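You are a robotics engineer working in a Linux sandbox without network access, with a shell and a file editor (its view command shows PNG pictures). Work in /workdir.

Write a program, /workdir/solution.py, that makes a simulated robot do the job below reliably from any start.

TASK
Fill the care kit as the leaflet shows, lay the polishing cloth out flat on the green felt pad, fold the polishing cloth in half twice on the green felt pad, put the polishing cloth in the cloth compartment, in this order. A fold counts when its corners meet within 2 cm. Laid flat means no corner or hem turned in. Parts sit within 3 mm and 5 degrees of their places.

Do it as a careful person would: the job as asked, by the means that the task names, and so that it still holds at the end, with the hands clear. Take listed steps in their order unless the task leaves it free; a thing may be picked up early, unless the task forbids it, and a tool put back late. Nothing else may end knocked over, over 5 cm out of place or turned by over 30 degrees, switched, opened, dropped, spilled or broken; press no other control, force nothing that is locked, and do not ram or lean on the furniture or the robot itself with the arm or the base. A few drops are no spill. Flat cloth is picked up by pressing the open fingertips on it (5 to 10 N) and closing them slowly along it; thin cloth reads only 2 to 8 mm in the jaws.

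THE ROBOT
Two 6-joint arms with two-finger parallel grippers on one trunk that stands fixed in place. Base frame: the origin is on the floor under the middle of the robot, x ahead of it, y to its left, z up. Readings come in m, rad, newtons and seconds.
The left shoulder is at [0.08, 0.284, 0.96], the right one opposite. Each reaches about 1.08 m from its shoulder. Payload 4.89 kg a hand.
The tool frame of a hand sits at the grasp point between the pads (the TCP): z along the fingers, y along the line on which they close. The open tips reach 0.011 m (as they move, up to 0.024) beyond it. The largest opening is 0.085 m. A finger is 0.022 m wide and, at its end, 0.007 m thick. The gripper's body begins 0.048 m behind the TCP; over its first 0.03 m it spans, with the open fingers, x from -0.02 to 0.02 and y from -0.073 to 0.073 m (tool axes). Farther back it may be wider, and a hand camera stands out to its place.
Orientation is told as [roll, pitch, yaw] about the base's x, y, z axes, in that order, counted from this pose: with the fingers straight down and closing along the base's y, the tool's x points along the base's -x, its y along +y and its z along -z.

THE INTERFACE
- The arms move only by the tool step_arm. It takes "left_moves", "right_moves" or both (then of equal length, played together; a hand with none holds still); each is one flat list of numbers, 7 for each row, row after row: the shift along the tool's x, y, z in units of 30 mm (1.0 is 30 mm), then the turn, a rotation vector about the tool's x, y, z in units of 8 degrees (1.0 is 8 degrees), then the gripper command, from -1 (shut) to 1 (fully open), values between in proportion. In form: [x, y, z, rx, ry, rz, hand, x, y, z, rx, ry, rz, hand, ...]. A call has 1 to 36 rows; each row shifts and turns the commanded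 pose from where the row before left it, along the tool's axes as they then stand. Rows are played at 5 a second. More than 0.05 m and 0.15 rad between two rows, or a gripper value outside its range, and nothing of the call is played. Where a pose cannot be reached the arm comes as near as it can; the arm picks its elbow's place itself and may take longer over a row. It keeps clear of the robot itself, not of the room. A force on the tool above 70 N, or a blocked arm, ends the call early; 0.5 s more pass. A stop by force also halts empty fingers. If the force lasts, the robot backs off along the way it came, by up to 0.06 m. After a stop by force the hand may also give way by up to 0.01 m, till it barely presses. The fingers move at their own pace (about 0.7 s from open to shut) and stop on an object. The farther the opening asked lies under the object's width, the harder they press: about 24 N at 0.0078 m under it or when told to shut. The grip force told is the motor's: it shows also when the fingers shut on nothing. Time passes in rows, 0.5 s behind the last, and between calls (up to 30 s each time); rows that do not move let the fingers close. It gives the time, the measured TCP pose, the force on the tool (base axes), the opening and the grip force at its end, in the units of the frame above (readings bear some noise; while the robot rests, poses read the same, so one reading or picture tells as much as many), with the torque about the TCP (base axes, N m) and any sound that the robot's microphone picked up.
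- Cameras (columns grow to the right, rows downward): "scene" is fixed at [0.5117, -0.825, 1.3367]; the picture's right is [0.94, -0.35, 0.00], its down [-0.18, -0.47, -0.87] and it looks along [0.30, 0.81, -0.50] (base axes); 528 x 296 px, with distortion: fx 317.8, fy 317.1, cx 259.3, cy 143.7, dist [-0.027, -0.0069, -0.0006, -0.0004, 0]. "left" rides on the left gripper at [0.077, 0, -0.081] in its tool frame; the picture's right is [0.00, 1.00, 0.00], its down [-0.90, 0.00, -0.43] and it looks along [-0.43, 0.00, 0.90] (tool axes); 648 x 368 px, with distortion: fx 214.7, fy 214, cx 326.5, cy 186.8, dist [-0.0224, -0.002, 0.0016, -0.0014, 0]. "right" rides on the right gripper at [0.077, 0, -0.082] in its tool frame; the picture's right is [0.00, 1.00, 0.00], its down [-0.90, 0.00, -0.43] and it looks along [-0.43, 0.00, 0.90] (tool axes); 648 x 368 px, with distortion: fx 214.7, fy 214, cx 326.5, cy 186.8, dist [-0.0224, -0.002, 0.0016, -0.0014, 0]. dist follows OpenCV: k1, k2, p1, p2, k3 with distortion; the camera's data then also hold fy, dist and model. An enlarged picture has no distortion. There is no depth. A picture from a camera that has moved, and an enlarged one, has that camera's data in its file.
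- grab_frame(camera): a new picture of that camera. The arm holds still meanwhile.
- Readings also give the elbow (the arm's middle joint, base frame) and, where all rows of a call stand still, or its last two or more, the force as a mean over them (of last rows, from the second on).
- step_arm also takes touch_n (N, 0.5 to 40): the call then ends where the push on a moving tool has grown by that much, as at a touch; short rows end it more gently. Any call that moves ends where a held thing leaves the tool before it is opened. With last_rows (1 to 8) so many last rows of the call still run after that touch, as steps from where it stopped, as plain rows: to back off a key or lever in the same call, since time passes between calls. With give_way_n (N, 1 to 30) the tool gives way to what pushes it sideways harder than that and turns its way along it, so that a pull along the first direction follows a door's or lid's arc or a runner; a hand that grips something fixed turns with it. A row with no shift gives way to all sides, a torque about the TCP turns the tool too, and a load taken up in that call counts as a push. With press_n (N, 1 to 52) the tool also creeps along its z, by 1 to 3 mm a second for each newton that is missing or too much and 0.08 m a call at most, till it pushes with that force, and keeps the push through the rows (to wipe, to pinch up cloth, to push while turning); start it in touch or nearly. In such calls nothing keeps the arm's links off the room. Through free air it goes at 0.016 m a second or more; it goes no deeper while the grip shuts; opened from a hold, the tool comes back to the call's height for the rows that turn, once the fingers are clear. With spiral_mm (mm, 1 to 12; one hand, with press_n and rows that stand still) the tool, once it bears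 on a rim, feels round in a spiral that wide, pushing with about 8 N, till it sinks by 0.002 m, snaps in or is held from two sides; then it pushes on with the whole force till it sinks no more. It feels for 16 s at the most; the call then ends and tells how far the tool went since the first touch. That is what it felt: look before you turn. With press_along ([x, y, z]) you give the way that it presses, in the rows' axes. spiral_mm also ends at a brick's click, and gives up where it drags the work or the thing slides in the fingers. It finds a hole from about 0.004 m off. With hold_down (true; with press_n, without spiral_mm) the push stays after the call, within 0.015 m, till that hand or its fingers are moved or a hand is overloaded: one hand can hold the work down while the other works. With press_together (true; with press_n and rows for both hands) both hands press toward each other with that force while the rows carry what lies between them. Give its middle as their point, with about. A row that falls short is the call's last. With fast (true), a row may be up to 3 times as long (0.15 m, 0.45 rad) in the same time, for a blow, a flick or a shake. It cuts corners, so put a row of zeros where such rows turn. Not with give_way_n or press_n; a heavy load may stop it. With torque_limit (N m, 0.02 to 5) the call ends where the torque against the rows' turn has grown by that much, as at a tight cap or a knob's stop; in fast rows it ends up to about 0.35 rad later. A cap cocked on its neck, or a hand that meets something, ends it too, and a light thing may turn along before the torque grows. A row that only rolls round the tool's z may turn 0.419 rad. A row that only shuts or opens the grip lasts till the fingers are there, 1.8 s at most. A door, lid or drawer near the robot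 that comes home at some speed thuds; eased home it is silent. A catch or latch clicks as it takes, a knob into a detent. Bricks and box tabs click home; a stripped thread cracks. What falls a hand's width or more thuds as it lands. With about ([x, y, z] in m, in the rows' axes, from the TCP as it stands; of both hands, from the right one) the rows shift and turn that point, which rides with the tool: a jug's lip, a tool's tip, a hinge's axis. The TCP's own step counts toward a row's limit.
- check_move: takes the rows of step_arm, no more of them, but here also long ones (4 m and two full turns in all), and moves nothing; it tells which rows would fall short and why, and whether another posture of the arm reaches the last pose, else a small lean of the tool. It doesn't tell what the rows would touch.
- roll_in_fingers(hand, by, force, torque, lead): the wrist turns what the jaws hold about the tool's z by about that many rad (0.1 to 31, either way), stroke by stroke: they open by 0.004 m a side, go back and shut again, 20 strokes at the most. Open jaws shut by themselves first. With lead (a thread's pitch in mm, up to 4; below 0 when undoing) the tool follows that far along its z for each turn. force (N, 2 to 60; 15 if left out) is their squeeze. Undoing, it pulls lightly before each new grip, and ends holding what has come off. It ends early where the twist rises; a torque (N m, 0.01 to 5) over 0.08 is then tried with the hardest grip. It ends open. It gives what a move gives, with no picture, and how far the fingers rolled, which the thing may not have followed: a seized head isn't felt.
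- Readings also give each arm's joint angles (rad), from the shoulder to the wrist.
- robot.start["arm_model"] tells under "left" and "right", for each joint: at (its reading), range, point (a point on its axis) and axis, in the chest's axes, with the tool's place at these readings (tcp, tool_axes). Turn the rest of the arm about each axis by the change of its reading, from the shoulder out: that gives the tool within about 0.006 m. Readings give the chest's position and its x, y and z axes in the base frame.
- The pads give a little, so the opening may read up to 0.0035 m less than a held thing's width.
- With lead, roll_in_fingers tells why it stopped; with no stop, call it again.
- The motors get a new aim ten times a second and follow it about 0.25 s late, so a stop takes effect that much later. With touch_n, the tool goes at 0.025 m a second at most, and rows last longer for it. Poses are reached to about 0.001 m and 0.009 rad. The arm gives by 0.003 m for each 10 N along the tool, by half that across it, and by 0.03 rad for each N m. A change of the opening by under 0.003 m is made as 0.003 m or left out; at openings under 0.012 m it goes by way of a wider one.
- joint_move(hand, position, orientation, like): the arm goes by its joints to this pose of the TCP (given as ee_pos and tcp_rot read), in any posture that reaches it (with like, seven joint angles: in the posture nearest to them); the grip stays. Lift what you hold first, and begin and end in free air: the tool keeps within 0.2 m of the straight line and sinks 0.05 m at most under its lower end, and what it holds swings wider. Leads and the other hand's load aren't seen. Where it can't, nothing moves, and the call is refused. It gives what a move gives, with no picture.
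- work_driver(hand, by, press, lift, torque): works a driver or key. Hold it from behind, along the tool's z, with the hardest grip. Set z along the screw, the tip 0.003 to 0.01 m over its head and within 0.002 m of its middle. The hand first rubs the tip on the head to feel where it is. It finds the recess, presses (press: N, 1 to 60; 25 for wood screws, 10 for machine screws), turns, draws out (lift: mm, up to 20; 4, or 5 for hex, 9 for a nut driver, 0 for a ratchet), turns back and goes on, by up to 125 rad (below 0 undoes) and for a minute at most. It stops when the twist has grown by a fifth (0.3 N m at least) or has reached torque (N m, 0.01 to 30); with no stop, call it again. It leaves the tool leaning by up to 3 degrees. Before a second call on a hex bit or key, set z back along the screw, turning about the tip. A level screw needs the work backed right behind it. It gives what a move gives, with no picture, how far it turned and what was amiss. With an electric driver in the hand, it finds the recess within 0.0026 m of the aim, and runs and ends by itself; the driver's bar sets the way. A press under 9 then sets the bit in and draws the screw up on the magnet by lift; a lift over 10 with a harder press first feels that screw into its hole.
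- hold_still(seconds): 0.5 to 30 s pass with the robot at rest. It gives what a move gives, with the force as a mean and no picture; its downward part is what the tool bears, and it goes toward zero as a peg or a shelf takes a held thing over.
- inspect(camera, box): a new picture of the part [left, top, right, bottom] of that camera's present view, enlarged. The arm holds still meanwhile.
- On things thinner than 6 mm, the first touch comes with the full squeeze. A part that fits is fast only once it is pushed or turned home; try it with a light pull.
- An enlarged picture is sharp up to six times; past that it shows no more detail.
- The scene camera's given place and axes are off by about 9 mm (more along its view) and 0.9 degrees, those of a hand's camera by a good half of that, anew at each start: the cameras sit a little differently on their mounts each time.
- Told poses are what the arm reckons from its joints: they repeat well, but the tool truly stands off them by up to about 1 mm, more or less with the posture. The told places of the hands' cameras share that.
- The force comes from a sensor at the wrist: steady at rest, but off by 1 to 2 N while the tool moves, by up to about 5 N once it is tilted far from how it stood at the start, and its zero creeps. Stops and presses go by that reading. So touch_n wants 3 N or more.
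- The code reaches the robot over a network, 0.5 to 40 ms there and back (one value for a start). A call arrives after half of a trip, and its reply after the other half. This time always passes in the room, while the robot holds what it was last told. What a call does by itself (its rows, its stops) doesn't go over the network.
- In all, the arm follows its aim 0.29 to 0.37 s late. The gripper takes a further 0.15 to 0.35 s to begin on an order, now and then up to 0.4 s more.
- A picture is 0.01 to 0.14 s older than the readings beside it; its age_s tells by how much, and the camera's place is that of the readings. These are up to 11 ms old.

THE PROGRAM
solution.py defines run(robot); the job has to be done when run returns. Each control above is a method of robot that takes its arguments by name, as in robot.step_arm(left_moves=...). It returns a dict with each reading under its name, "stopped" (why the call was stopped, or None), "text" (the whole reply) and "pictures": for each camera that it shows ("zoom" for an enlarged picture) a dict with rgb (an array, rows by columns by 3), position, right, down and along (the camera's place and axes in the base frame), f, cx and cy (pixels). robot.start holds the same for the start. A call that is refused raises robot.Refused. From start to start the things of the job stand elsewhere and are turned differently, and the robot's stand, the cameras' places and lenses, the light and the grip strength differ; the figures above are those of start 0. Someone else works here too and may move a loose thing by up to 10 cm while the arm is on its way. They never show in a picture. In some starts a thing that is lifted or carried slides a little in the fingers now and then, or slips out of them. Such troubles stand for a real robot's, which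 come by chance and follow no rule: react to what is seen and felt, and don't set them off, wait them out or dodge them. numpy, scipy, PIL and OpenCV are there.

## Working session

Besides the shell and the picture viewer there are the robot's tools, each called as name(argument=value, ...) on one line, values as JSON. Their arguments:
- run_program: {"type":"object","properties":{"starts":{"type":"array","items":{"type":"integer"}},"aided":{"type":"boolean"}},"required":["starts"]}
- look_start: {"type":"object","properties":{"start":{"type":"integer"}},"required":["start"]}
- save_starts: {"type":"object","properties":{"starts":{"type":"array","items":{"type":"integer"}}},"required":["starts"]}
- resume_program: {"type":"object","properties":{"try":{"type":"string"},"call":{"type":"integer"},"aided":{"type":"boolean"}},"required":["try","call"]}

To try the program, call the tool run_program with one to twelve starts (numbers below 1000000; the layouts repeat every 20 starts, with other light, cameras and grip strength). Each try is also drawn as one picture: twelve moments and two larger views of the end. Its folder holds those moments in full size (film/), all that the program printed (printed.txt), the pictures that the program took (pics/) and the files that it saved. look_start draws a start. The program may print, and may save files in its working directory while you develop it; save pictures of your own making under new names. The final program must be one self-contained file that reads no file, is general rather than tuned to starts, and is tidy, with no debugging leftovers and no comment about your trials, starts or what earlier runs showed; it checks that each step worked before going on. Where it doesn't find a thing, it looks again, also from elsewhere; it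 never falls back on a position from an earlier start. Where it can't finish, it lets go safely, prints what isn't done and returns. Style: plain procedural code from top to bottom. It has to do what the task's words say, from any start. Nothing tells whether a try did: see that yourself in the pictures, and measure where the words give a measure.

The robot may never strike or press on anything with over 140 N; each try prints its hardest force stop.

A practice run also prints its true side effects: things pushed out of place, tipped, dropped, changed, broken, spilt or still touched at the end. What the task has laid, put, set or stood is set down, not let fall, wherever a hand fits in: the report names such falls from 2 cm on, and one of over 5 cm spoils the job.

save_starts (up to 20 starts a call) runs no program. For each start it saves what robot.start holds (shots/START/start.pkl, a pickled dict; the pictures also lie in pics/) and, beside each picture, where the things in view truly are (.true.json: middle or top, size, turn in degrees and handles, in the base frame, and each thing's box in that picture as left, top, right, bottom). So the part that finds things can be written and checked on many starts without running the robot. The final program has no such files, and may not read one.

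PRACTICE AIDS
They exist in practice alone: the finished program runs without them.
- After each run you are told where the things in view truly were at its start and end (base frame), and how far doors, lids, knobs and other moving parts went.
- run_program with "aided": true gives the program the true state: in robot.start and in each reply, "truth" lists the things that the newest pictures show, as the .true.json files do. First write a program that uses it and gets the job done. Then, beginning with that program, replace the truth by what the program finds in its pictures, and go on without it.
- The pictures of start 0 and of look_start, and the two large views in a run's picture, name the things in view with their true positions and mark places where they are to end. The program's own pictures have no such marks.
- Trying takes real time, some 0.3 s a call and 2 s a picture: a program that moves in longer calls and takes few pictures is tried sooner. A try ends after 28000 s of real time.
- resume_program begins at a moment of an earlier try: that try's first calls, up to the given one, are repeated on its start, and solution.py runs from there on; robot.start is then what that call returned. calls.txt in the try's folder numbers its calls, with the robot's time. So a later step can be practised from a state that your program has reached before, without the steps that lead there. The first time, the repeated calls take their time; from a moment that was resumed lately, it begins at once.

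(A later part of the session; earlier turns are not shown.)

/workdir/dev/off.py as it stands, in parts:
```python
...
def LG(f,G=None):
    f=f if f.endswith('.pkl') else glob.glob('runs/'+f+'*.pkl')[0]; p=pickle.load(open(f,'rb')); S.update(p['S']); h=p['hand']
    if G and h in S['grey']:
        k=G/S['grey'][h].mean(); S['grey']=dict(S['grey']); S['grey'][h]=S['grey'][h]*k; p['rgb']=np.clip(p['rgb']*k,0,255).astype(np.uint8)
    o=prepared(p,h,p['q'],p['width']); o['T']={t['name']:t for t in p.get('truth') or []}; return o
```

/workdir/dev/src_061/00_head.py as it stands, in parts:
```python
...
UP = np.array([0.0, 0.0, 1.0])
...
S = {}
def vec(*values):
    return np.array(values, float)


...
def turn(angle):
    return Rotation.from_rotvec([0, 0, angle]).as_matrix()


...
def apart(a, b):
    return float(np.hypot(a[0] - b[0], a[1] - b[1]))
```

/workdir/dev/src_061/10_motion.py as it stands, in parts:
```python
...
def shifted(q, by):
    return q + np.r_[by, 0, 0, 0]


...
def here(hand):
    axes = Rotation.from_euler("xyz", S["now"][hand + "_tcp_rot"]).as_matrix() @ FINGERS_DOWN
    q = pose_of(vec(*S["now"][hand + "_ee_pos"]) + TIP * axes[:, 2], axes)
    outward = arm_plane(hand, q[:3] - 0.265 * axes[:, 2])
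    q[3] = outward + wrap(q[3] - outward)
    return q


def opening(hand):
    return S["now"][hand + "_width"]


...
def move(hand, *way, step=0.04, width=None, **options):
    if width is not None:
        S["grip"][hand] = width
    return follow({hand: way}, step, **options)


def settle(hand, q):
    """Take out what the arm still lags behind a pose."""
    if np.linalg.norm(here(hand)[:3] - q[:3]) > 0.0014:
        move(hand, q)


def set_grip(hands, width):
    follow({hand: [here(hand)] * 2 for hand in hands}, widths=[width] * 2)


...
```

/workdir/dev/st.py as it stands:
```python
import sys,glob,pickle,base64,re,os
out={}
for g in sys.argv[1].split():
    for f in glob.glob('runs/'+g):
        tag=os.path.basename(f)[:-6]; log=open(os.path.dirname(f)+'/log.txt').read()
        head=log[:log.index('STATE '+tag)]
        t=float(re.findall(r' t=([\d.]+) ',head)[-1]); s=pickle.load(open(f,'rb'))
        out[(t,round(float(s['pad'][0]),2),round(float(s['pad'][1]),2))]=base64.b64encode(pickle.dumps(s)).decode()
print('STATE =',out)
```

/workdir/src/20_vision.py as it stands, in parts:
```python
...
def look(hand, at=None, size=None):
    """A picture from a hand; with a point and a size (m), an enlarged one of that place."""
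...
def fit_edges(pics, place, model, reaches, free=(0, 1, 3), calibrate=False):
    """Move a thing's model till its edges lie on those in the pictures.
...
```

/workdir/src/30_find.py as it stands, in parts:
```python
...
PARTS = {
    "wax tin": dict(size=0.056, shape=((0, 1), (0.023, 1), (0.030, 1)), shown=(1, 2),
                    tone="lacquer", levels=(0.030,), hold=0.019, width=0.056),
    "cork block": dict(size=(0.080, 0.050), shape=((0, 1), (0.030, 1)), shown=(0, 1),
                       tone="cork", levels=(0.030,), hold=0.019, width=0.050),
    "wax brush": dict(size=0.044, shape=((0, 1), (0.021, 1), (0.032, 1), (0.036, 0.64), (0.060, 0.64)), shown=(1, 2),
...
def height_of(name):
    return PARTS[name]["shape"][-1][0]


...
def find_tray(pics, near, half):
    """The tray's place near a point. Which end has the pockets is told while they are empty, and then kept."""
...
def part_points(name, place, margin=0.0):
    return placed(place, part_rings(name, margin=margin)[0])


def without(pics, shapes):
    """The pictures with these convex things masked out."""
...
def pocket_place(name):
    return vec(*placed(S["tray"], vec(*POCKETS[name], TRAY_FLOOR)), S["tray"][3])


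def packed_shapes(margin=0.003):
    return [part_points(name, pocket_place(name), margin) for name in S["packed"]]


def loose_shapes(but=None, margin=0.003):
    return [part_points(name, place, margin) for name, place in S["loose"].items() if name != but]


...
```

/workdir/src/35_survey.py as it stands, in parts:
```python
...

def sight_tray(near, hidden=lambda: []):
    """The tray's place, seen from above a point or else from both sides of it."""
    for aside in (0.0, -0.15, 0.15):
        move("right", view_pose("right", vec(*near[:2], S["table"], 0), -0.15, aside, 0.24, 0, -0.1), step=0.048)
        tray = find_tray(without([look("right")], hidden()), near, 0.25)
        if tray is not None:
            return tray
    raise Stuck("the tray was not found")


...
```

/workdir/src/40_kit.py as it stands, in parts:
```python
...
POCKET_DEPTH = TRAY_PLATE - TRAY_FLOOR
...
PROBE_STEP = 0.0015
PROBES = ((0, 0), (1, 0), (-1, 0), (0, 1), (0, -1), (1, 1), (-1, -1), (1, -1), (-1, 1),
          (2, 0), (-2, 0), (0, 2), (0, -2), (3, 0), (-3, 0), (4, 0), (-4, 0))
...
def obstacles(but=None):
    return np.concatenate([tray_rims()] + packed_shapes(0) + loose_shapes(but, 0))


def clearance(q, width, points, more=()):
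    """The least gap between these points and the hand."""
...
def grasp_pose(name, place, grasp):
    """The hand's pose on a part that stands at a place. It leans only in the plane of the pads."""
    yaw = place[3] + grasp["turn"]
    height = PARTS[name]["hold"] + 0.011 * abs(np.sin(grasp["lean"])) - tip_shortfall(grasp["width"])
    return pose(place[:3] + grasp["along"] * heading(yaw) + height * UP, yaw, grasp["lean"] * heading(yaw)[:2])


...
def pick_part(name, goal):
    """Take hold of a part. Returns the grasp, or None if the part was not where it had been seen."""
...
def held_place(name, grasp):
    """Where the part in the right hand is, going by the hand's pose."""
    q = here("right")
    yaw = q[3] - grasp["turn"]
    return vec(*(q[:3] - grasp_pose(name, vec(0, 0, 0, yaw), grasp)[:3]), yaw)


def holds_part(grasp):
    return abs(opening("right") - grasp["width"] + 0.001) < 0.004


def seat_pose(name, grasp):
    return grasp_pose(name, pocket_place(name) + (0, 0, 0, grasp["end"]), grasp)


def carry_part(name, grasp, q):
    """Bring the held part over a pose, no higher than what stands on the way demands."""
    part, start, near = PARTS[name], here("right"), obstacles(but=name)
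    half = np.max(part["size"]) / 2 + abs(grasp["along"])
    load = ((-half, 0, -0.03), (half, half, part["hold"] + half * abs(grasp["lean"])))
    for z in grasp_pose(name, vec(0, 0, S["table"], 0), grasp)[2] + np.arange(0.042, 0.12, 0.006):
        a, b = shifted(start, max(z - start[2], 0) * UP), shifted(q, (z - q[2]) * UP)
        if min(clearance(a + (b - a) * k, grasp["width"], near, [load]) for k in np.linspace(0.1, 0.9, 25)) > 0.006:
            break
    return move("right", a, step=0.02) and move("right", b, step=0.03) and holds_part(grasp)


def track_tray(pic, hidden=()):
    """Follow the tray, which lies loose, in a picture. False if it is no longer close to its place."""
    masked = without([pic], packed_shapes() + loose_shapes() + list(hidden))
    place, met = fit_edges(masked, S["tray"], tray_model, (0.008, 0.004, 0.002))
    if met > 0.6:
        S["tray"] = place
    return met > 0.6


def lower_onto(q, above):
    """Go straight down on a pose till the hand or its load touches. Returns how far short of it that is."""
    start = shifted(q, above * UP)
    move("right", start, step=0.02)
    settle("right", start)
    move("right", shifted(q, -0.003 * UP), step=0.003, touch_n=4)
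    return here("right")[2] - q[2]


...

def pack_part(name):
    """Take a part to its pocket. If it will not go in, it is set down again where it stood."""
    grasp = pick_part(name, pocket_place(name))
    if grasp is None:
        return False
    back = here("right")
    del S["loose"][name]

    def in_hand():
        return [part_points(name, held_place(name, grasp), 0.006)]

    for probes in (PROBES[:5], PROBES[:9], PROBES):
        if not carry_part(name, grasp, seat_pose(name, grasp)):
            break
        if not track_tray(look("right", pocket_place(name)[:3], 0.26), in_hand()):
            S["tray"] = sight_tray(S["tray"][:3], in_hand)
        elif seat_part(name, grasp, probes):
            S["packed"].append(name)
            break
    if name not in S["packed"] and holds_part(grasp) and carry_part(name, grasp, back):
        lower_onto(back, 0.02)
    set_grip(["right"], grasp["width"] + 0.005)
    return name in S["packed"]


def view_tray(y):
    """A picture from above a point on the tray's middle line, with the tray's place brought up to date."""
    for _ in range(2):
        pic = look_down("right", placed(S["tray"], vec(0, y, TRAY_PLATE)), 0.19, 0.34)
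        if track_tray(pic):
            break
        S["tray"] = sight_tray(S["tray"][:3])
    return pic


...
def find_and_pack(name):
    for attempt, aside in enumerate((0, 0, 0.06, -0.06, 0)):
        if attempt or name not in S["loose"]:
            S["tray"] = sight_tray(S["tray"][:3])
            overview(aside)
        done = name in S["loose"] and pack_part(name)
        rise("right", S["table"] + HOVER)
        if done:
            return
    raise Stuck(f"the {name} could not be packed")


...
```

```bash
cd /workdir; cat mk.sh dev/dbg.py dev/r_full.py dev/off.py; cat dev/x.sh; ls dev; ls runs | tail -30
```

```text
#!/bin/bash
cd /workdir; cat src/*.py dev/dbg.py > solution.py; [ -n "$2" ] && python3 dev/st.py "$2" >> solution.py; cat dev/$1.py >> solution.py; python3 -m py_compile solution.py

# ---- dev helpers
import pickle, time, sys, traceback
D = dict(n=0, calls=0, truth={}, t0=time.time())
def log(*a):
    with open('log.txt', 'a') as f: print(*a, file=f)
def r3(v, k=4): return np.round(np.array(v, float), k).tolist()
def who():
    return '/'.join([f.name for f in traceback.extract_stack()[:-2] if f.name not in ('follow', 'move', '<module>', 'run', 'look', 'call', 'wrapped', '<lambda>', '<listcomp>','<dictcomp>') and f.filename == who.__code__.co_filename][-2:])
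class Spy:
    def __init__(s, robot): s.r = robot; s.start = robot.start; s.Refused = robot.Refused
    def __getattr__(s, name):
        def call(**kw):
            r = getattr(s.r, name)(**kw); D['calls'] += 1
            D['truth'].update({t['name']: t for t in r.get('truth') or []})
            if name in ('grab_frame', 'inspect'):
                pic = dict(list(r['pictures'].values())[0]); h = kw['camera']; pic.update(hand=h, truth=r.get('truth'))
                if h in HANDS: pic.update(q=here(h), width=opening(h))
                pic['S'] = {k: v for k, v in S.items() if k not in ('robot', 'now') and not callable(v)}
                D['n'] += 1; D['last'] = r.get('truth'); tag = f"{D['n']:03d}_{who().split('/')[-1]}"
                pickle.dump(pic, open(tag + '.pkl', 'wb')); log(f"#{D['calls']} PIC {tag} {h}")
            else:
                old = S['now']; S['now'] = r
                for h in HANDS:
                    if h + '_moves' in kw or kw.get('hand') == h:
                        extra = [l[:160] for l in r['text'].split('\n') if not l.startswith(('chest', 'left joints', 'right joints', 'left_', 'right_', 't:', 'stopped'))]
                        log(f"#{D['calls']} t={r['t']:.1f} {who()} {h[0]} q={r3(here(h))} F={r[h+'_wrist_force']} w={r[h+'_width']}", (r['stopped'] or '')[:90], extra or '')
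                S['now'] = old
            return r
        return call
def keep(tag): pickle.dump({k: v for k, v in S.items() if k not in ('robot', 'now') and not callable(v)}, open(f'{tag}.state', 'wb')); log('STATE', tag, D['calls'])
def hook(name, after):
    f = globals()[name]
    def wrapped(*a, **k):
        out = f(*a, **k)
        try: after(out, *a, **k)
        except Exception as e: log('hook', name, repr(e))
        return out
    globals()[name] = wrapped
def seen(name): return {t['name']: t for t in D.get('last') or []}.get(name)
hook('fit_part', lambda o, pic, n, pl: log('   fit', n, r3(o[0]), round(o[1], 2), 'err', seen(n) and r3((o[0][:2] - seen(n)['centre'][:2]) * 1000, 1), seen(n) and seen(n)['centre']))
hook('track_tray', lambda o, *a: log('   tray', o, r3(S['tray']), [(t['name'], t.get('centre'), t.get('yaw')) for t in D.get('last') or [] if 'tray' in t['name'] or (t['name'] in PARTS and t['name'] not in S['loose'] and t['name'] not in S['packed'])]))
hook('spot_parts', lambda o, *a: log('   spot', {n: round(apart(p, D['truth'][n]['centre']) * 1000) if n in D['truth'] else r3(p) for n, p in S['loose'].items()}))
hook('plan_grasp', lambda o, *a: log('   plan', o and {k: round(float(v), 3) for k, v in o.items()}))
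hook('survey', lambda o: (log('   survey', {k: r3(S[k]) for k in ('pad', 'tray', 'edge', 'table')}, {h: r3(S['mount'][h] * 1000, 1) for h in HANDS}), keep('survey')))
def spy(tag, at=None, size=0.5):
    pic = D.get('scene')
    if pic is None: pic = D['scene'] = dict(position=vec(0.5117,-0.825,1.3367), right=vec(.94,-.35,0), down=vec(-.18,-.47,-.87), along=vec(.3,.81,-.5))
    at = vec(S['pad'][0]-0.12, S['pad'][1]-0.03, 0.76) if at is None else at
    d = at - pic['position']; z = d @ pic['along']; u = 318*(d@pic['right'])/z+259; v = 317*(d@pic['down'])/z+144; s = 318*size/z/2
    r = S['robot'].r.inspect(camera='scene', box=[int(max(0,u-s*1.4)), int(max(0,v-s*0.8)), int(min(528,u+s*1.4)), int(min(296,v+s*0.8))]); D['calls'] += 1; D['n'] += 1
    pickle.dump(dict(rgb=r['pictures']['zoom']['rgb'][::-1,::-1]), open(f"{D['n']:03d}_spy_{tag}.pkl", 'wb'))
    t = {t['name']: t for t in r.get('truth') or []}.get('polishing cloth'); log(f"#{D['calls']} SPY", tag, t and (t['own_corners'], t['top_z'], t['lies_open']))
def cl():
    t = seen('polishing cloth'); return t and (t['own_corners'], t['top_z'], t['lies_open'])
hook('cloth_points', lambda o, *a, **k: cl() and log('   cloth', cl(), gaps(seen('polishing cloth'))))
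def resume(robot, state):
    import base64
    now = robot.start if 'left_ee_pos' in robot.start else robot.step_arm(left_moves=[0]*6+[-1])
    key = min(state, key=lambda k: abs(k[0] + 1 - now['t'])); log('resume', key, now['t'])
    S.clear(); S.update(pickle.loads(base64.b64decode(state[key]))); S['robot'] = Spy(robot); S['now'] = now
    for h in HANDS: S['grip'][h] = 0 if opening(h) < 0.01 else opening(h)
def quick(robot):
    begin(Spy(robot)); T = {t['name']: t for t in robot.start['truth']}; p = T['green felt pad']['top']
    S.update(pad=vec(p[0], p[1], 0.74, 0), table=0.74, edge=p[0] - 0.2, tray=vec(p[0] + 0.067, p[1] - 0.385, 0.74, 0), packed=[], loose={}, end=-0.6)
    c = T['cork block']['centre']; D['seed'] = int(robot.start['pictures']['scene']['rgb'].sum()) % 100000
def peek(cam='scene', box=(100, 90, 300, 210), tag=None):
    r = S['robot'].r.inspect(camera=cam, box=list(box)); D['calls'] += 1
    if tag: D['n'] += 1; pickle.dump(dict(rgb=r['pictures']['zoom']['rgb'][::-1,::-1]), open(f"{D['n']:03d}_spy_{tag}.pkl", 'wb'))
    return {t['name']: t for t in r.get('truth') or []}.get('polishing cloth')
def gaps(t):
    c = np.array(t['own_corners']); d = np.linalg.norm(c[:, None] - c, axis=-1) * 1000
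    return sorted(np.round(d[np.triu_indices(4, 1)]).astype(int).tolist())
def order():
    c = np.array(seen('polishing cloth')['own_corners']); m = c.mean(0)
    S['order'] = [int(np.argmax((c - m) @ heading((k + 0.5) * QUARTER))) for k in range(4)]
def signed(t=None, skew=0.0):
    """NL-FL, NR-FR, FR-FL in strip axes (along, across), mm"""
    t = t or seen('polishing cloth'); c = np.array(t['own_corners'])[S['order']] @ turn(skew) * 1000
    return dict(far=r3(c[0] - c[3], 0), near=r3(c[1] - c[2], 0), flap=r3(((c[1] + c[2]) - (c[0] + c[3])) / 2, 0), gaps=gaps(t), top=t['top_z'], open=t['lies_open'])
def spy_pinch():
    for h, i, j in (('left', 0, 3), ('right', 1, 2)):
        t = peek() if h == 'left' else t
        if t:
            d = np.linalg.norm((np.array(t['own_corners'])[S['order']] - here(h)[:3])[:, :2], axis=1) * 1000
            print('   pinch', h, 'top', round(d[i]), 'bottom', round(d[j]), 'w', opening(h))
hook('wing_spans', lambda o, *a: log('   spans', r3(o, 3)))
hook('corners_of', lambda o, p: log('   corners', r3(o[0][:, :2], 3), 'blunt', round(o[1], 3), 'area', round(area(p) / SIDE ** 2, 3)))
def raw(t=None):
    t = t or peek(); return t and np.round(np.array(t['own_corners'])[S['order']] * 1000).astype(int).tolist()
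def short(t=None):
    d = signed(t); return [[int(v) for v in d[k]] for k in ('far', 'near', 'flap')] + ['max', max(d['gaps']) if max(d['gaps']) < 200 else d['gaps'][1]]
def side(tag, at, size=0.1):
    pic = look('left', at, size)

def _held(name, grasp):
    t = seen(name)
    if t:
        e = (vec(*t['centre']) - held_place(name, grasp)[:3] - height_of(name) / 2 * UP) * 1000
        log('   held', name, r3(e, 1), t.get('yaw'))
        if np.abs(e).max() > 3: log('   ! held', name, r3(e, 1))
_seat = seat_part
def seat_part(name, grasp, probes):
    _held(name, grasp); D['probes'] = 0; ok = _seat(name, grasp, probes)
    D.setdefault('pr', []).append(D['probes'])
    if not ok: log('   ! seat failed', name)
    return ok
hook('lower_onto', lambda o, *a: D.update(probes=D.get('probes', 0) + 1))
hook('sight_tray', lambda o, *a: S['packed'] and log('   ! sight_tray', r3(o)))
def _kit(o):
    keep('kit'); T = D['truth']; tr = T['care kit tray']; place = vec(*tr['centre'][:2], 0.74, np.radians(tr['yaw'] + 90))
    e = {n: np.linalg.norm(vec(*T[n]['centre']) - placed(place, vec(*POCKETS[n], TRAY_FLOOR + height_of(n) / 2))) for n in PARTS}
    log('   = kit', round(S['now']['t']), 'probes', ''.join(map(str, D.get('pr', []))), 'worst', round(max(e.values()) * 1000))
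hook('fill_kit', _kit)
hook('draw_onto_pad', lambda o, *a: D.update(draws=D.get('draws', 0) + 1))
hook('stroke', lambda o, *a: D.update(strokes=D.get('strokes', 0) + 1))
def _flat(o):
    if seen('polishing cloth'): order()
    keep('flat'); log('   = flat', o is not None, 'draws', D.get('draws'), 'strokes', D.get('strokes'), cl() and (cl()[1:], gaps(seen('polishing cloth'))))
hook('smoothed_corners', _flat)
hook('pinch', lambda o, p: log('   = pinch', o, [opening(h) for h in p]))
hook('grasp_hem', lambda o, *a: log('   = hem', o, [opening(h) for h in HANDS]))
hook('grasp_crease', lambda o, *a: log('   = crease', o, opening('right')))
def _neat(o, points, along, length, width):
    sides = (np.ptp(points @ along), np.ptp(points @ leftward(along))); tag = 'strip' if length > 0.2 else 'packet'
    keep(tag); log('   =', tag, o, r3(sides, 3), round(area(points) / np.prod(sides), 3), seen('polishing cloth') and (seen('polishing cloth')['top_z'], short()))
hook('is_neat', _neat)
hook('overhang_at', lambda o, *a: log('   = slid', round(o, 3), S['robot'].r.start.get('truth') and short(peek(box=(60, 70, 330, 230)))))
hook('lies_in_compartment', lambda o: log('   = end', o, seen('polishing cloth') and short()))
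def report():
    for l in open('log.txt'):
        l = l.rstrip()
        if l.startswith(('   !', '   =', 'hook')): print(l.strip()[:150].replace('np.float64', ''))
        elif 'stopped in' in l and 'as was asked' not in l or 'left the tool' in l or ('TOUCH' in l or 'as was asked' in l) and ('pick_part' in l or 'drag' in l): print('!', l[:45], l[l.find(' w='):][:70])
    print(round(S['now']['t']), round(time.time() - D['t0']))
_run = run
def run(robot):
    try: _run(Spy(robot))
    finally: report()
import sys,glob,pickle,os
for f in sorted(glob.glob('/workdir/src/*.py')): exec(compile(open(f).read(),f,'exec'))
np.set_printoptions(precision=4,suppress=True,linewidth=200)
S["grey"]={}; S["mount"]={h:np.zeros(6) for h in HANDS}
def L(d,n):
    p=pickle.load(open(f'{d}/{n}.pkl','rb')); return prepared(p,p['hand'],p['q'],p['width'])
def TR(d):
    s=int(d.split('start')[1])%20; import json; T={}
    for f in glob.glob(f'/workdir/shots/{s}/pics/*.true.json'): T.update({t['name']:t for t in json.load(open(f))['things']})
    for f in glob.glob(d+'/p_*.pkl'): T.update({t['name']:t for t in pickle.load(open(f,'rb'))['truth'] or []})
    return T
def show(ims,cols,W=None,out='v/a.png'):
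    ims=[np.clip(i,0,255).astype(np.uint8) for i in ims]; ims=[i if i.ndim==3 else np.dstack([i]*3) for i in ims]
    W=W or 1400//cols; H=int(W*ims[0].shape[0]/ims[0].shape[1]); ims=[cv2.resize(i,(W,H),interpolation=cv2.INTER_AREA) for i in ims]
    while len(ims)%cols: ims.append(ims[0]*0)
    cv2.imwrite(out,np.vstack([np.hstack(ims[i:i+cols]) for i in range(0,len(ims),cols)])[...,::-1])
def tv(pic,c,half,z,cell=0.001,image=None):
    return np.ascontiguousarray(sample(pic,pic['rgb'] if image is None else image,grid(c,half,z,cell))[::-1,::-1])
DS=sorted(glob.glob('runs/03[23]_start*'))
def LS(f):
    f=glob.glob('runs/'+f+'*.pkl')[0]; p=pickle.load(open(f,'rb')); S.update(p['S']); o=prepared(p,p['hand'],p['q'],p['width']); o['T']={t['name']:t for t in p.get('truth') or []}; return o
def LG(f,G=None):
    f=f if f.endswith('.pkl') else glob.glob('runs/'+f+'*.pkl')[0]; p=pickle.load(open(f,'rb')); S.update(p['S']); h=p['hand']
    if G and h in S['grey']:
        k=G/S['grey'][h].mean(); S['grey']=dict(S['grey']); S['grey'][h]=S['grey'][h]*k; p['rgb']=np.clip(p['rgb']*k,0,255).astype(np.uint8)
    o=prepared(p,h,p['q'],p['width']); o['T']={t['name']:t for t in p.get('truth') or []}; return o
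#!/bin/bash
# x.sh template 'params' state
cd /workdir; python3 -c "
import sys; open('dev/r_x.py','w').write(open('dev/$1.tpl').read().replace('PARAMS', sys.argv[1]))" "$2"; ./mk.sh r_x "$3"
base.py
d1.py
dbg.py
e1.py
e10.py
e11.py
e12.py
e13.py
e14.py
e15.py
e16.py
e17.py
e18.py
e19.py
e2.py
e20.py
e21.py
e22.py
e23.py
e3.py
e4.py
e5.py
e6.py
e7.py
e8.py
e9.py
fold_flip_v1.py
grey.py
k1.py
k2.py
k3.py
k4.py
k5.py
k6.py
kin.py
lg.sh
m1.py
m4.py
mm.py
mp.py
off.py
ov.py
pk.py
pp.py
r_chk.py
r_cloth.py
r_draws.py
r_f.py
r_full.py
r_kit.py
r_p.py
r_spread.py
r_stow.py
r_stow.tpl
r_w.py
r_x.py
src_061
st.py
sv.py
t1.py
t10.py
t11.py
t2.py
t3.py
t4.py
t5.py
t6.py
t7.py
t7b.py
t8.py
t9.py
tone.py
tone2.py
tr.py
tvs.py
v.sh
vis.py
x.sh
x1.tpl
x10.tpl
x11.tpl
x12.tpl
x13.tpl
x2.tpl
x3.tpl
x4.tpl
x5.tpl
x6.tpl
x7.tpl
x8.tpl
x9.tpl
078_start105
078_start106
078_start109
078_start111
078_start112
079_start111
080_start111
081_start111
082_start111
083_start111
084_start105
085_start120
085_start121
085_start122
085_start123
085_start127
085_start128
085_start130
085_start133
085_start134
085_start135
085_start136
085_start139
088_start136
089_start120
090_start120
091_start120
092_start120
093_start120
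094_start120
```

```bash
cd /workdir; grep -h "^   tray" runs/0[5-9]*/log.txt | awk '{print $2}' | sort | uniq -c; grep -l "^   tray False" runs/0[5-9]*/log.txt; grep -h "= kit" runs/0[5-9]*/log.txt | awk '{print $5}' | sort | uniq -c | sort -rn | head -20; grep -l "left the tool" runs/0[5-9]*/log.txt
```

```text
      5 False
    298 True
runs/061_start61/log.txt
runs/061_start62/log.txt
runs/061_start63/log.txt
runs/061_start65/log.txt
runs/085_start134/log.txt
     11 1111111
      2 1311111
      2 1211111
      1 1513531
      1 1313111
      1 1213111
      1 1141111
      1 11111151
runs/051_start43/log.txt
runs/052_start3/log.txt
runs/078_start106/log.txt
runs/085_start121/log.txt
runs/085_start130/log.txt
```

```bash
cd /workdir; grep -n "oil bottle" runs/085_start134/log.txt | head -3 | cut -c1-200; awk '/fit oil bottle/{f=1} f' runs/085_start134/log.txt | head -24 | cut -c1-210
```

```text
27:   spot {'wax tin': 1, 'cork block': 4, 'wax brush': 3, 'oil bottle': 3, 'red wax stick': 2, 'yellow wax stick': 3, 'black wax stick': 4}
85:   fit oil bottle [0.77, -0.4814, 0.739, 0.0] 0.86 err [1.0, 0.6] [0.769, -0.482, 0.786]
92:   tray False [0.864, -0.268, 0.739, -0.0106] [('oil bottle', [0.865, -0.414, 0.806], -103.0), ('care kit tray', [0.877, -0.233, 0.757], -91.0)]
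   fit oil bottle [0.77, -0.4814, 0.739, 0.0] 0.86 err [1.0, 0.6] [0.769, -0.482, 0.786]
#66 t=94.0 pack_part/pick_part r q=[0.7708, -0.4813, 0.8416, -0.0, -0.001, 0.002] F=[0.4, 0.7, 0.1] w=0.0536  
#67 t=97.3 pack_part/pick_part r q=[0.7694, -0.4819, 0.7775, 0.0, -0.002, -0.007] F=[0.4, 0.0, -0.5] w=0.0536  
#68 t=99.0 pick_part/set_grip r q=[0.7694, -0.4819, 0.7777, 0.0, -0.002, -0.007] F=[-0.1, -0.3, -0.2] w=0.034  
#69 t=100.3 pack_part/carry_part r q=[0.7697, -0.4823, 0.8198, 0.0, -0.002, -0.007] F=[-0.4, 0.9, -1.8] w=0.0336  
#70 t=102.0 pack_part/carry_part r q=[0.8668, -0.4108, 0.8223, -0.011, 0.0015, -0.042] F=[0.8, -16.5, 2.4] w=0.032  
#71 PIC 018_pack_part right
   tray False [0.864, -0.268, 0.739, -0.0106] [('oil bottle', [0.865, -0.414, 0.806], -103.0), ('care kit tray', [0.877, -0.233, 0.757], -91.0)]
#72 t=104.0 pack_part/sight_tray r q=[0.7136, -0.267, 0.9828, 0.0029, -0.0992, 0.0416] F=[-0.1, 0.0, -1.0] w=0.0216  
#73 PIC 019_sight_tray right
   ! sight_tray [0.8779, -0.235, 0.739, -0.021]
#74 t=105.2 pack_part/carry_part r q=[0.7134, -0.267, 0.9828, 0.0029, -0.0992, 0.0416] F=[-0.1, -0.2, -0.9] w=0.0216  
#75 t=107.7 pack_part/carry_part r q=[0.8808, -0.3678, 0.8329, -0.023, 0.0023, 0.014] F=[1.1, 5.6, 23.0] w=0.0216  
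#76 t=110.0 pack_part/set_grip r q=[0.882, -0.3686, 0.8332, -0.023, 0.0043, 0.0139] F=[0.1, 0.6, -0.2] w=0.0388  
#77 t=110.9 find_and_pack/rise r q=[0.8785, -0.3696, 0.8429, -0.023, -0.0028, 0.0091] F=[1.1, 0.8, -0.6] w=0.0388  
#78 t=112.8 find_and_pack/sight_tray r q=[0.7275, -0.2342, 0.9789, 0.0013, -0.098, -0.0071] F=[-0.3, 0.6, -0.4] w=0.0388  
#79 PIC 020_sight_tray right
   ! sight_tray [0.8782, -0.235, 0.739, -0.023]
#80 t=114.8 find_and_pack/overview r q=[0.728, -0.1549, 0.9588, 0.0031, -0.204, -0.0016] F=[-0.5, 0.3, -0.8] w=0.0  
#81 PIC 021_overview right
#82 t=117.0 find_and_pack/overview r q=[0.7272, -0.4557, 0.9585, 0.003, -0.204, -0.0006] F=[-0.5, 0.7, -0.4] w=0.0  
#83 PIC 022_overview right
   spot {'red wax stick': 3, 'yellow wax stick': 2, 'black wax stick': 4}
#84 t=119.6 find_and_pack/sight_tray r q=[0.7295, -0.2347, 0.9796, -0.0029, -0.096, -0.0027] F=[0.1, 0.0, -0.5] w=0.0  
```

```bash
cd /workdir; for s in 61 62 63 65; do grep -B1 "^   tray False" runs/061_start$s/log.txt | cut -c1-120; done; for r in 051_start43 052_start3 078_start106 085_start121 085_start130; do grep -B1 "left the tool" runs/$r/log.txt | cut -c1-220; done
```

```text
#108 PIC 025_pack_part right
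   tray False [0.9126, -0.1712, 0.7394, -0.0037] [('black wax stick', [0.868, -0.303, 0.849], -63.0), ('care kit tray', 
#112 PIC 029_pack_part right
   tray False [0.9126, -0.2206, 0.7392, -0.0039] [('red wax stick', [0.853, -0.371, 0.822], 102.0), ('care kit tray', [0
#104 PIC 024_pack_part right
   tray False [0.8627, -0.2201, 0.7392, -0.0033] [('black wax stick', [0.82, -0.352, 0.85], -133.0), ('care kit tray', [
#106 PIC 024_pack_part right
   tray False [0.8621, -0.2698, 0.7392, 0.001] [('black wax stick', [0.818, -0.402, 0.85], 97.0), ('care kit tray', [0.8
#51 t=115.8 fold_once/pinch r q=[0.6756, 0.1613, 0.7464, -0.0239, 0.101, -0.0004] F=[-0.7, -2.1, 8.6] w=0.008  
#52 t=117.1 fold_once/carry l q=[0.9266, 0.1445, 0.8092, -0.0262, 0.0306, -0.0158] F=[0.1, 0.4, -0.1] w=0.0021 stopped in row 5 (right hand): the held thing left the tool; the commanded pose is now the 
#52 t=117.1 fold_once/carry r q=[0.6744, 0.1616, 0.8095, -0.024, 0.098, -0.0024] F=[-0.2, 0.1, -0.5] w=0.0 stopped in row 5 (right hand): the held thing left the tool; the commanded pose is now the 
#32 t=146.3 pinch l q=[0.9172, 0.1414, 0.7448, -0.01, 0.003, 0.004] F=[-1.2, 0.0, 4.7] w=0.0  
#34 t=147.2  l q=[0.917, 0.1417, 0.7609, -0.01, 0.002, 0.005] F=[-0.4, -0.5, -0.5] w=0.0 stopped in row 1 (left hand): the held thing left the tool; the commanded pose is now the  
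--
#68 t=202.0 pinch l q=[0.7551, 0.2911, 0.745, -1.738, 0.0, 0.0] F=[-1.2, -0.7, 5.9] w=0.0079  
#70 t=203.0  l q=[0.7544, 0.2912, 0.7616, -1.738, -0.0003, -0.002] F=[-0.5, -0.4, -0.2] w=0.004 stopped in row 1 (left hand): the held thing left the tool; the commanded pose is now the  
--
#77 t=219.5 pinch l q=[0.6608, 0.1272, 0.7452, -0.176, 0.0072, 0.0007] F=[-0.1, -0.1, 7.4] w=0.0076  
#79 t=220.4  l q=[0.66, 0.1278, 0.7618, -0.175, 0.0053, 0.0011] F=[-0.5, -0.1, -0.7] w=0.0 stopped in row 1 (left hand): the held thing left the tool; the commanded pose is now the  
#181 t=332.4 stow_cloth/lay_in_compartment r q=[0.7268, -0.1504, 0.9262, -1.576, 0.499, -0.0026] F=[-0.5, -0.3, -1.3] w=0.0008  
#182 t=334.6 stow_cloth/lay_in_compartment r q=[0.7826, -0.1486, 0.8854, -1.5714, 0.399, 0.0018] F=[-0.1, -0.5, -0.8] w=0.0 stopped in row 7 (right hand): the held thing left the tool; the commanded pose is now the 
#39 t=61.7 pick_part/set_grip r q=[0.742, -0.0756, 0.7557, 0.039, 0.0018, 0.0041] F=[-0.1, 0.2, 0.3] w=0.05  
#40 t=63.2 pack_part/carry_part r q=[0.7421, -0.0747, 0.8033, 0.039, 0.0018, 0.0041] F=[-0.5, -0.2, -0.6] w=0.0389 stopped in row 3 (right hand): the held thing left the tool; the commanded pose is now the 
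--
#77 t=121.0 pick_part/set_grip r q=[0.7345, -0.3162, 0.7774, -0.002, 0.003, 0.002] F=[0.6, 0.1, -0.7] w=0.034  
#78 t=122.3 pack_part/carry_part r q=[0.7346, -0.316, 0.8209, -0.002, 0.005, 0.002] F=[-0.7, -0.3, -1.3] w=0.0215 stopped in row 3 (right hand): the held thing left the tool; the commanded pose is now the 
#54 t=81.0 pack_part/carry_part r q=[0.6847, -0.5506, 0.8217, -0.005, 0.0, 0.003] F=[0.4, 0.1, 0.0] w=0.0285  
#55 t=82.7 pack_part/carry_part r q=[0.8276, -0.4627, 0.8219, 0.002, -0.002, -0.003] F=[0.0, 0.0, 0.6] w=0.0 stopped in row 7 (right hand): the held thing left the tool; the commanded pose is now the 
```

```bash
cd /workdir; cat > dev/tt.py <<'E'
exec(open('dev/off.py').read())
import re
rows=[]
for f in sorted(glob.glob('runs/061_*/*pack_part.pkl')+glob.glob('runs/078_*/*pack_part.pkl')+glob.glob('runs/085_*/*pack_part.pkl')):
    pic=LG(f); T=pic['T']
    held=[n for n in PARTS if n not in S['packed'] and n not in S['loose']]
    held=[n for n in held if n in T and T[n]['centre'][2]>0.79]
    if not held or 'care kit tray' not in T: continue
    n=held[0]; c=T[n]['centre']; pl=vec(c[0],c[1],c[2]-height_of(n)/2,S['tray'][3])
    masked=without([pic],packed_shapes()+loose_shapes()+[part_points(n,pl,0.006)])
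    place,met=fit_edges(masked,S['tray'],tray_model,(0.008,0.004,0.002))
    off=S['tray']+(0.02,0.03,0,0.05)
    p2,m2=fit_edges(masked,off,tray_model,(0.008,0.004,0.002))
    off=S['tray']+(0.0,0.03,0,0.0)
    p3,m3=fit_edges(masked,off,tray_model,(0.008,0.004,0.002))
    off=S['tray']+(0.03,0.0,0,0.0)
    p4,m4=fit_edges(masked,off,tray_model,(0.008,0.004,0.002))
    rows.append((met,f[5:],n,round(pl[2]-0.74,3),np.round((place-S['tray'])*1000,1),round(m2,2),round(m3,2),round(m4,2)))
rows.sort(key=lambda r:r[0])
for r in rows[:14]: print(r)
print(len(rows),np.percentile([r[0] for r in rows],[5,25,50]),[max(r[k] for r in rows) for k in (5,6,7)])
for n in PARTS: print(n,np.percentile([r[3] for r in rows if r[2]==n],[0,25,50,75,100]))
E
python3 dev/tt.py
```

```text
(np.float64(0.11214953271028037), '085_start134/018_pack_part.pkl', 'oil bottle', np.float64(0.021), array([  6.7,   1.2,   0. , -28.7]), np.float64(0.21), np.float64(0.4), np.float64(0.14))
(np.float64(0.7796610169491526), '078_start106/022_pack_part.pkl', 'yellow wax stick', np.float64(0.04), array([ 0.3,  0.2,  0. , -0.9]), np.float64(0.17), np.float64(0.52), np.float64(0.27))
(np.float64(0.7894736842105263), '061_start62/032_pack_part.pkl', 'yellow wax stick', np.float64(0.042), array([0.8, 0.8, 0. , 0.5]), 0.0, np.float64(0.52), np.float64(0.28))
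(np.float64(0.8), '085_start139/029_pack_part.pkl', 'red wax stick', np.float64(0.043), array([ 0.1, -0.3,  0. ,  0.1]), np.float64(0.14), np.float64(0.63), np.float64(0.15))
(np.float64(0.8103448275862069), '061_start65/022_pack_part.pkl', 'yellow wax stick', np.float64(0.041), array([  2.4,   1.3,   0. , -18.2]), 0.0, np.float64(0.52), np.float64(0.24))
(np.float64(0.826530612244898), '085_start128/020_pack_part.pkl', 'red wax stick', np.float64(0.042), array([ 0.3, -0.5,  0. , -2.7]), np.float64(0.16), np.float64(0.6), np.float64(0.19))
(np.float64(0.8316831683168316), '085_start120/020_pack_part.pkl', 'red wax stick', np.float64(0.043), array([-0. ,  0.1,  0. ,  0.6]), np.float64(0.14), np.float64(0.57), np.float64(0.35))
(np.float64(0.8333333333333334), '085_start130/026_pack_part.pkl', 'yellow wax stick', np.float64(0.041), array([ 0.4,  0.5,  0. , -0.1]), 0.0, np.float64(0.52), np.float64(0.31))
(np.float64(0.8351648351648352), '061_start63/020_pack_part.pkl', 'red wax stick', np.float64(0.043), array([  4.8,   0.7,   0. , -27.4]), np.float64(0.13), np.float64(0.33), np.float64(0.17))
(np.float64(0.8383838383838383), '085_start127/020_pack_part.pkl', 'red wax stick', np.float64(0.042), array([ 0. , -0.1,  0. ,  0.1]), np.float64(0.17), np.float64(0.57), np.float64(0.37))
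(np.float64(0.8387096774193549), '085_start128/022_pack_part.pkl', 'yellow wax stick', np.float64(0.043), array([-0.3, -0.1,  0. ,  1.3]), np.float64(0.15), np.float64(0.5), np.float64(0.32))
(np.float64(0.845360824742268), '061_start66/020_pack_part.pkl', 'red wax stick', np.float64(0.042), array([ 0.2,  1.3,  0. , -2.5]), np.float64(0.11), np.float64(0.39), np.float64(0.18))
(np.float64(0.845360824742268), '078_start105/020_pack_part.pkl', 'red wax stick', np.float64(0.043), array([ 0.7, -0.4,  0. ,  1.8]), np.float64(0.14), np.float64(0.61), np.float64(0.16))
(np.float64(0.8469387755102041), '061_start68/020_pack_part.pkl', 'red wax stick', np.float64(0.042), array([-0.3,  0.9,  0. ,  0.2]), 0.0, np.float64(0.58), 0.0)
216 [0.8437 0.9147 0.9473] [np.float64(0.52), np.float64(0.64), np.float64(0.82)]
wax tin [0.046  0.048  0.0495 0.054  0.103 ]
cork block [0.047 0.049 0.072 0.102 0.113]
wax brush [0.04  0.042 0.047 0.048 0.104]
oil bottle [0.021 0.042 0.047 0.048 0.074]
red wax stick [0.041 0.042 0.042 0.043 0.073]
yellow wax stick [0.04  0.042 0.042 0.074 0.078]
black wax stick [0.071 0.078 0.078 0.079 0.08 ]
```

```bash
cd /workdir; cp -r src dev/src_094; python3 - <<'E'
s=open('src/40_kit.py').read()
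a=s.index('def carry_part'); b=s.index('def track_tray')
s=s[:a]+'''def carry_part(name, grasp, q):
    """Bring the held part over a pose, just so high that it clears what stands on the way even if it slides."""
    part, start, near = PARTS[name], here("right"), obstacles(but=name)
    half = np.max(part["size"]) / 2 + abs(grasp["along"])
    slide = height_of(name) - part["hold"]
    sag = min(slide, 0.022) - 0.005 if holds_part(grasp) else slide
    load = ((-half, 0, -0.03), (half, half, part["hold"] + sag + half * abs(grasp["lean"])))
    for z in grasp_pose(name, vec(0, 0, S["table"] + sag, 0), grasp)[2] + np.arange(0.041, 0.12, 0.003):
        a, b = shifted(start, max(z - start[2], 0) * UP), shifted(q, (z - q[2]) * UP)
        if min(clearance(a + (b - a) * k, grasp["width"], near, [load]) for k in np.linspace(0.1, 0.9, 25)) > 0.006:
            break
    width = opening("right")
    return all(move("right", p, step=step) and opening("right") > width - 0.003 for p, step in ((a, 0.02), (b, 0.03)))


'''+s[b:]
a=s.index('def lower_onto'); b=s.index('def view_tray')
s=s[:a]+'''def lower_onto(q):
    """Go straight down on a pose till the hand or its load touches. Returns how far short of it that is."""
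    start = shifted(q, (here("right")[2] - q[2]) * UP)
    move("right", start, step=0.02)
    settle("right", start)
    move("right", shifted(q, -0.003 * UP), step=0.003, touch_n=4)
    return here("right")[2] - q[2]


def seat_part(name, grasp, probes):
    """Lower the held part into its pocket; where it lands on the rim, try again close by."""
    seat = seat_pose(name, grasp)
    for along, across in probes:
        short = lower_onto(shifted(seat, PROBE_STEP * turn(seat[3]) @ vec(along, across, 0)))
        if 0.003 < short < 0.8 * POCKET_DEPTH:
            move("right", shifted(here("right"), -(short + 0.002) * UP), step=0.003, touch_n=9)
        if not holds_part(grasp) or short > POCKET_DEPTH + 0.005:
            return False
        if here("right")[2] - seat[2] < 0.6 * POCKET_DEPTH:
            return True
        move("right", shifted(here("right"), 0.005 * UP))
    return False


def pack_part(name, probes):
    """Take a part to its pocket. If it slides in the jaws or will not go in, it is set down again where it stood."""
    grasp = pick_part(name, pocket_place(name))
    if grasp is None:
        return False
    back = here("right")
    del S["loose"][name]
    if carry_part(name, grasp, seat_pose(name, grasp)):
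        in_hand = part_points(name, held_place(name, grasp), 0.006)
        if track_tray(look("right", pocket_place(name)[:3], 0.26), [in_hand]) and seat_part(name, grasp, probes):
            S["packed"].append(name)
    if name not in S["packed"] and opening("right") > 0.005:
        if apart(here("right"), back) < 0.005 or carry_part(name, grasp, back):
            lower_onto(back)
    set_grip(["right"], grasp["width"] + 0.005)
    return name in S["packed"]


'''+s[b:]
s=s.replace('''    for attempt, aside in enumerate((0, 0, 0.06, -0.06, 0)):''','''    for attempt, aside in enumerate((0, 0, 0.06, -0.06, 0, 0)):''')
s=s.replace('pack_part(name)\n        rise','pack_part(name, PROBES[:9] if attempt < 2 else PROBES)\n        rise')
open('src/40_kit.py','w').write(s)
s=open('src/35_survey.py').read()
s=s.replace('def sight_tray(near, hidden=lambda: []):','def sight_tray(near):').replace('find_tray(without([look("right")], hidden()), near, 0.25)','find_tray([look("right")], near, 0.25)')
open('src/35_survey.py','w').write(s)
E
grep -n "sight_tray" src/*.py; cat dev/r_kit.py
```

```text
src/35_survey.py:50:def sight_tray(near):
src/35_survey.py:87:    S["tray"] = sight_tray(S["pad"][:3] + (0.05, -0.4, 0))
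src/40_kit.py:217:        S["tray"] = sight_tray(S["tray"][:3])
src/40_kit.py:242:            S["tray"] = sight_tray(S["tray"][:3])
def kit_report():
    L = [l.rstrip() for l in open('log.txt')]
    for l in L:
        if ('stopped' in l and 'as was asked' not in l) or ('stopped' in l and 'pick_part' in l) or l.startswith('   !'): print(l[:60], l[l.find(' w='):][:70] if ' w=' in l else l[60:160])
    print('overviews', sum('PIC' in l and 'overview' in l for l in L) // 2, 'picks', sum(l.startswith('   fit') for l in L), 'spirals', sum('seat_part' in l and 'felt' in l for l in L))
def _held(o, name, grasp):
    t = seen(name)
    if t:
        e = (vec(*t['centre']) - held_place(name, grasp)[:3] - PARTS[name]['height'] / 2 * UP) * 1000
        log('   held', name, r3(e, 1), t.get('yaw'))
        if np.abs(e).max() > 3: log('   ! held', name, r3(e, 1))
_seat = seat_part
def seat_part(name, grasp):
    _held(None, name, grasp); ok = _seat(name, grasp)
    if not ok: log('   ! seat failed', name)
    return ok
def run(robot):
    begin(Spy(robot))
    try:
        survey(); fill_kit()
    finally:
        kit_report(); print(len(S['packed']), S['now']['t'], round(time.time()-D['t0']))
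```

```bash
cd /workdir; ./mk.sh r_full
```

```text
(no output)
```

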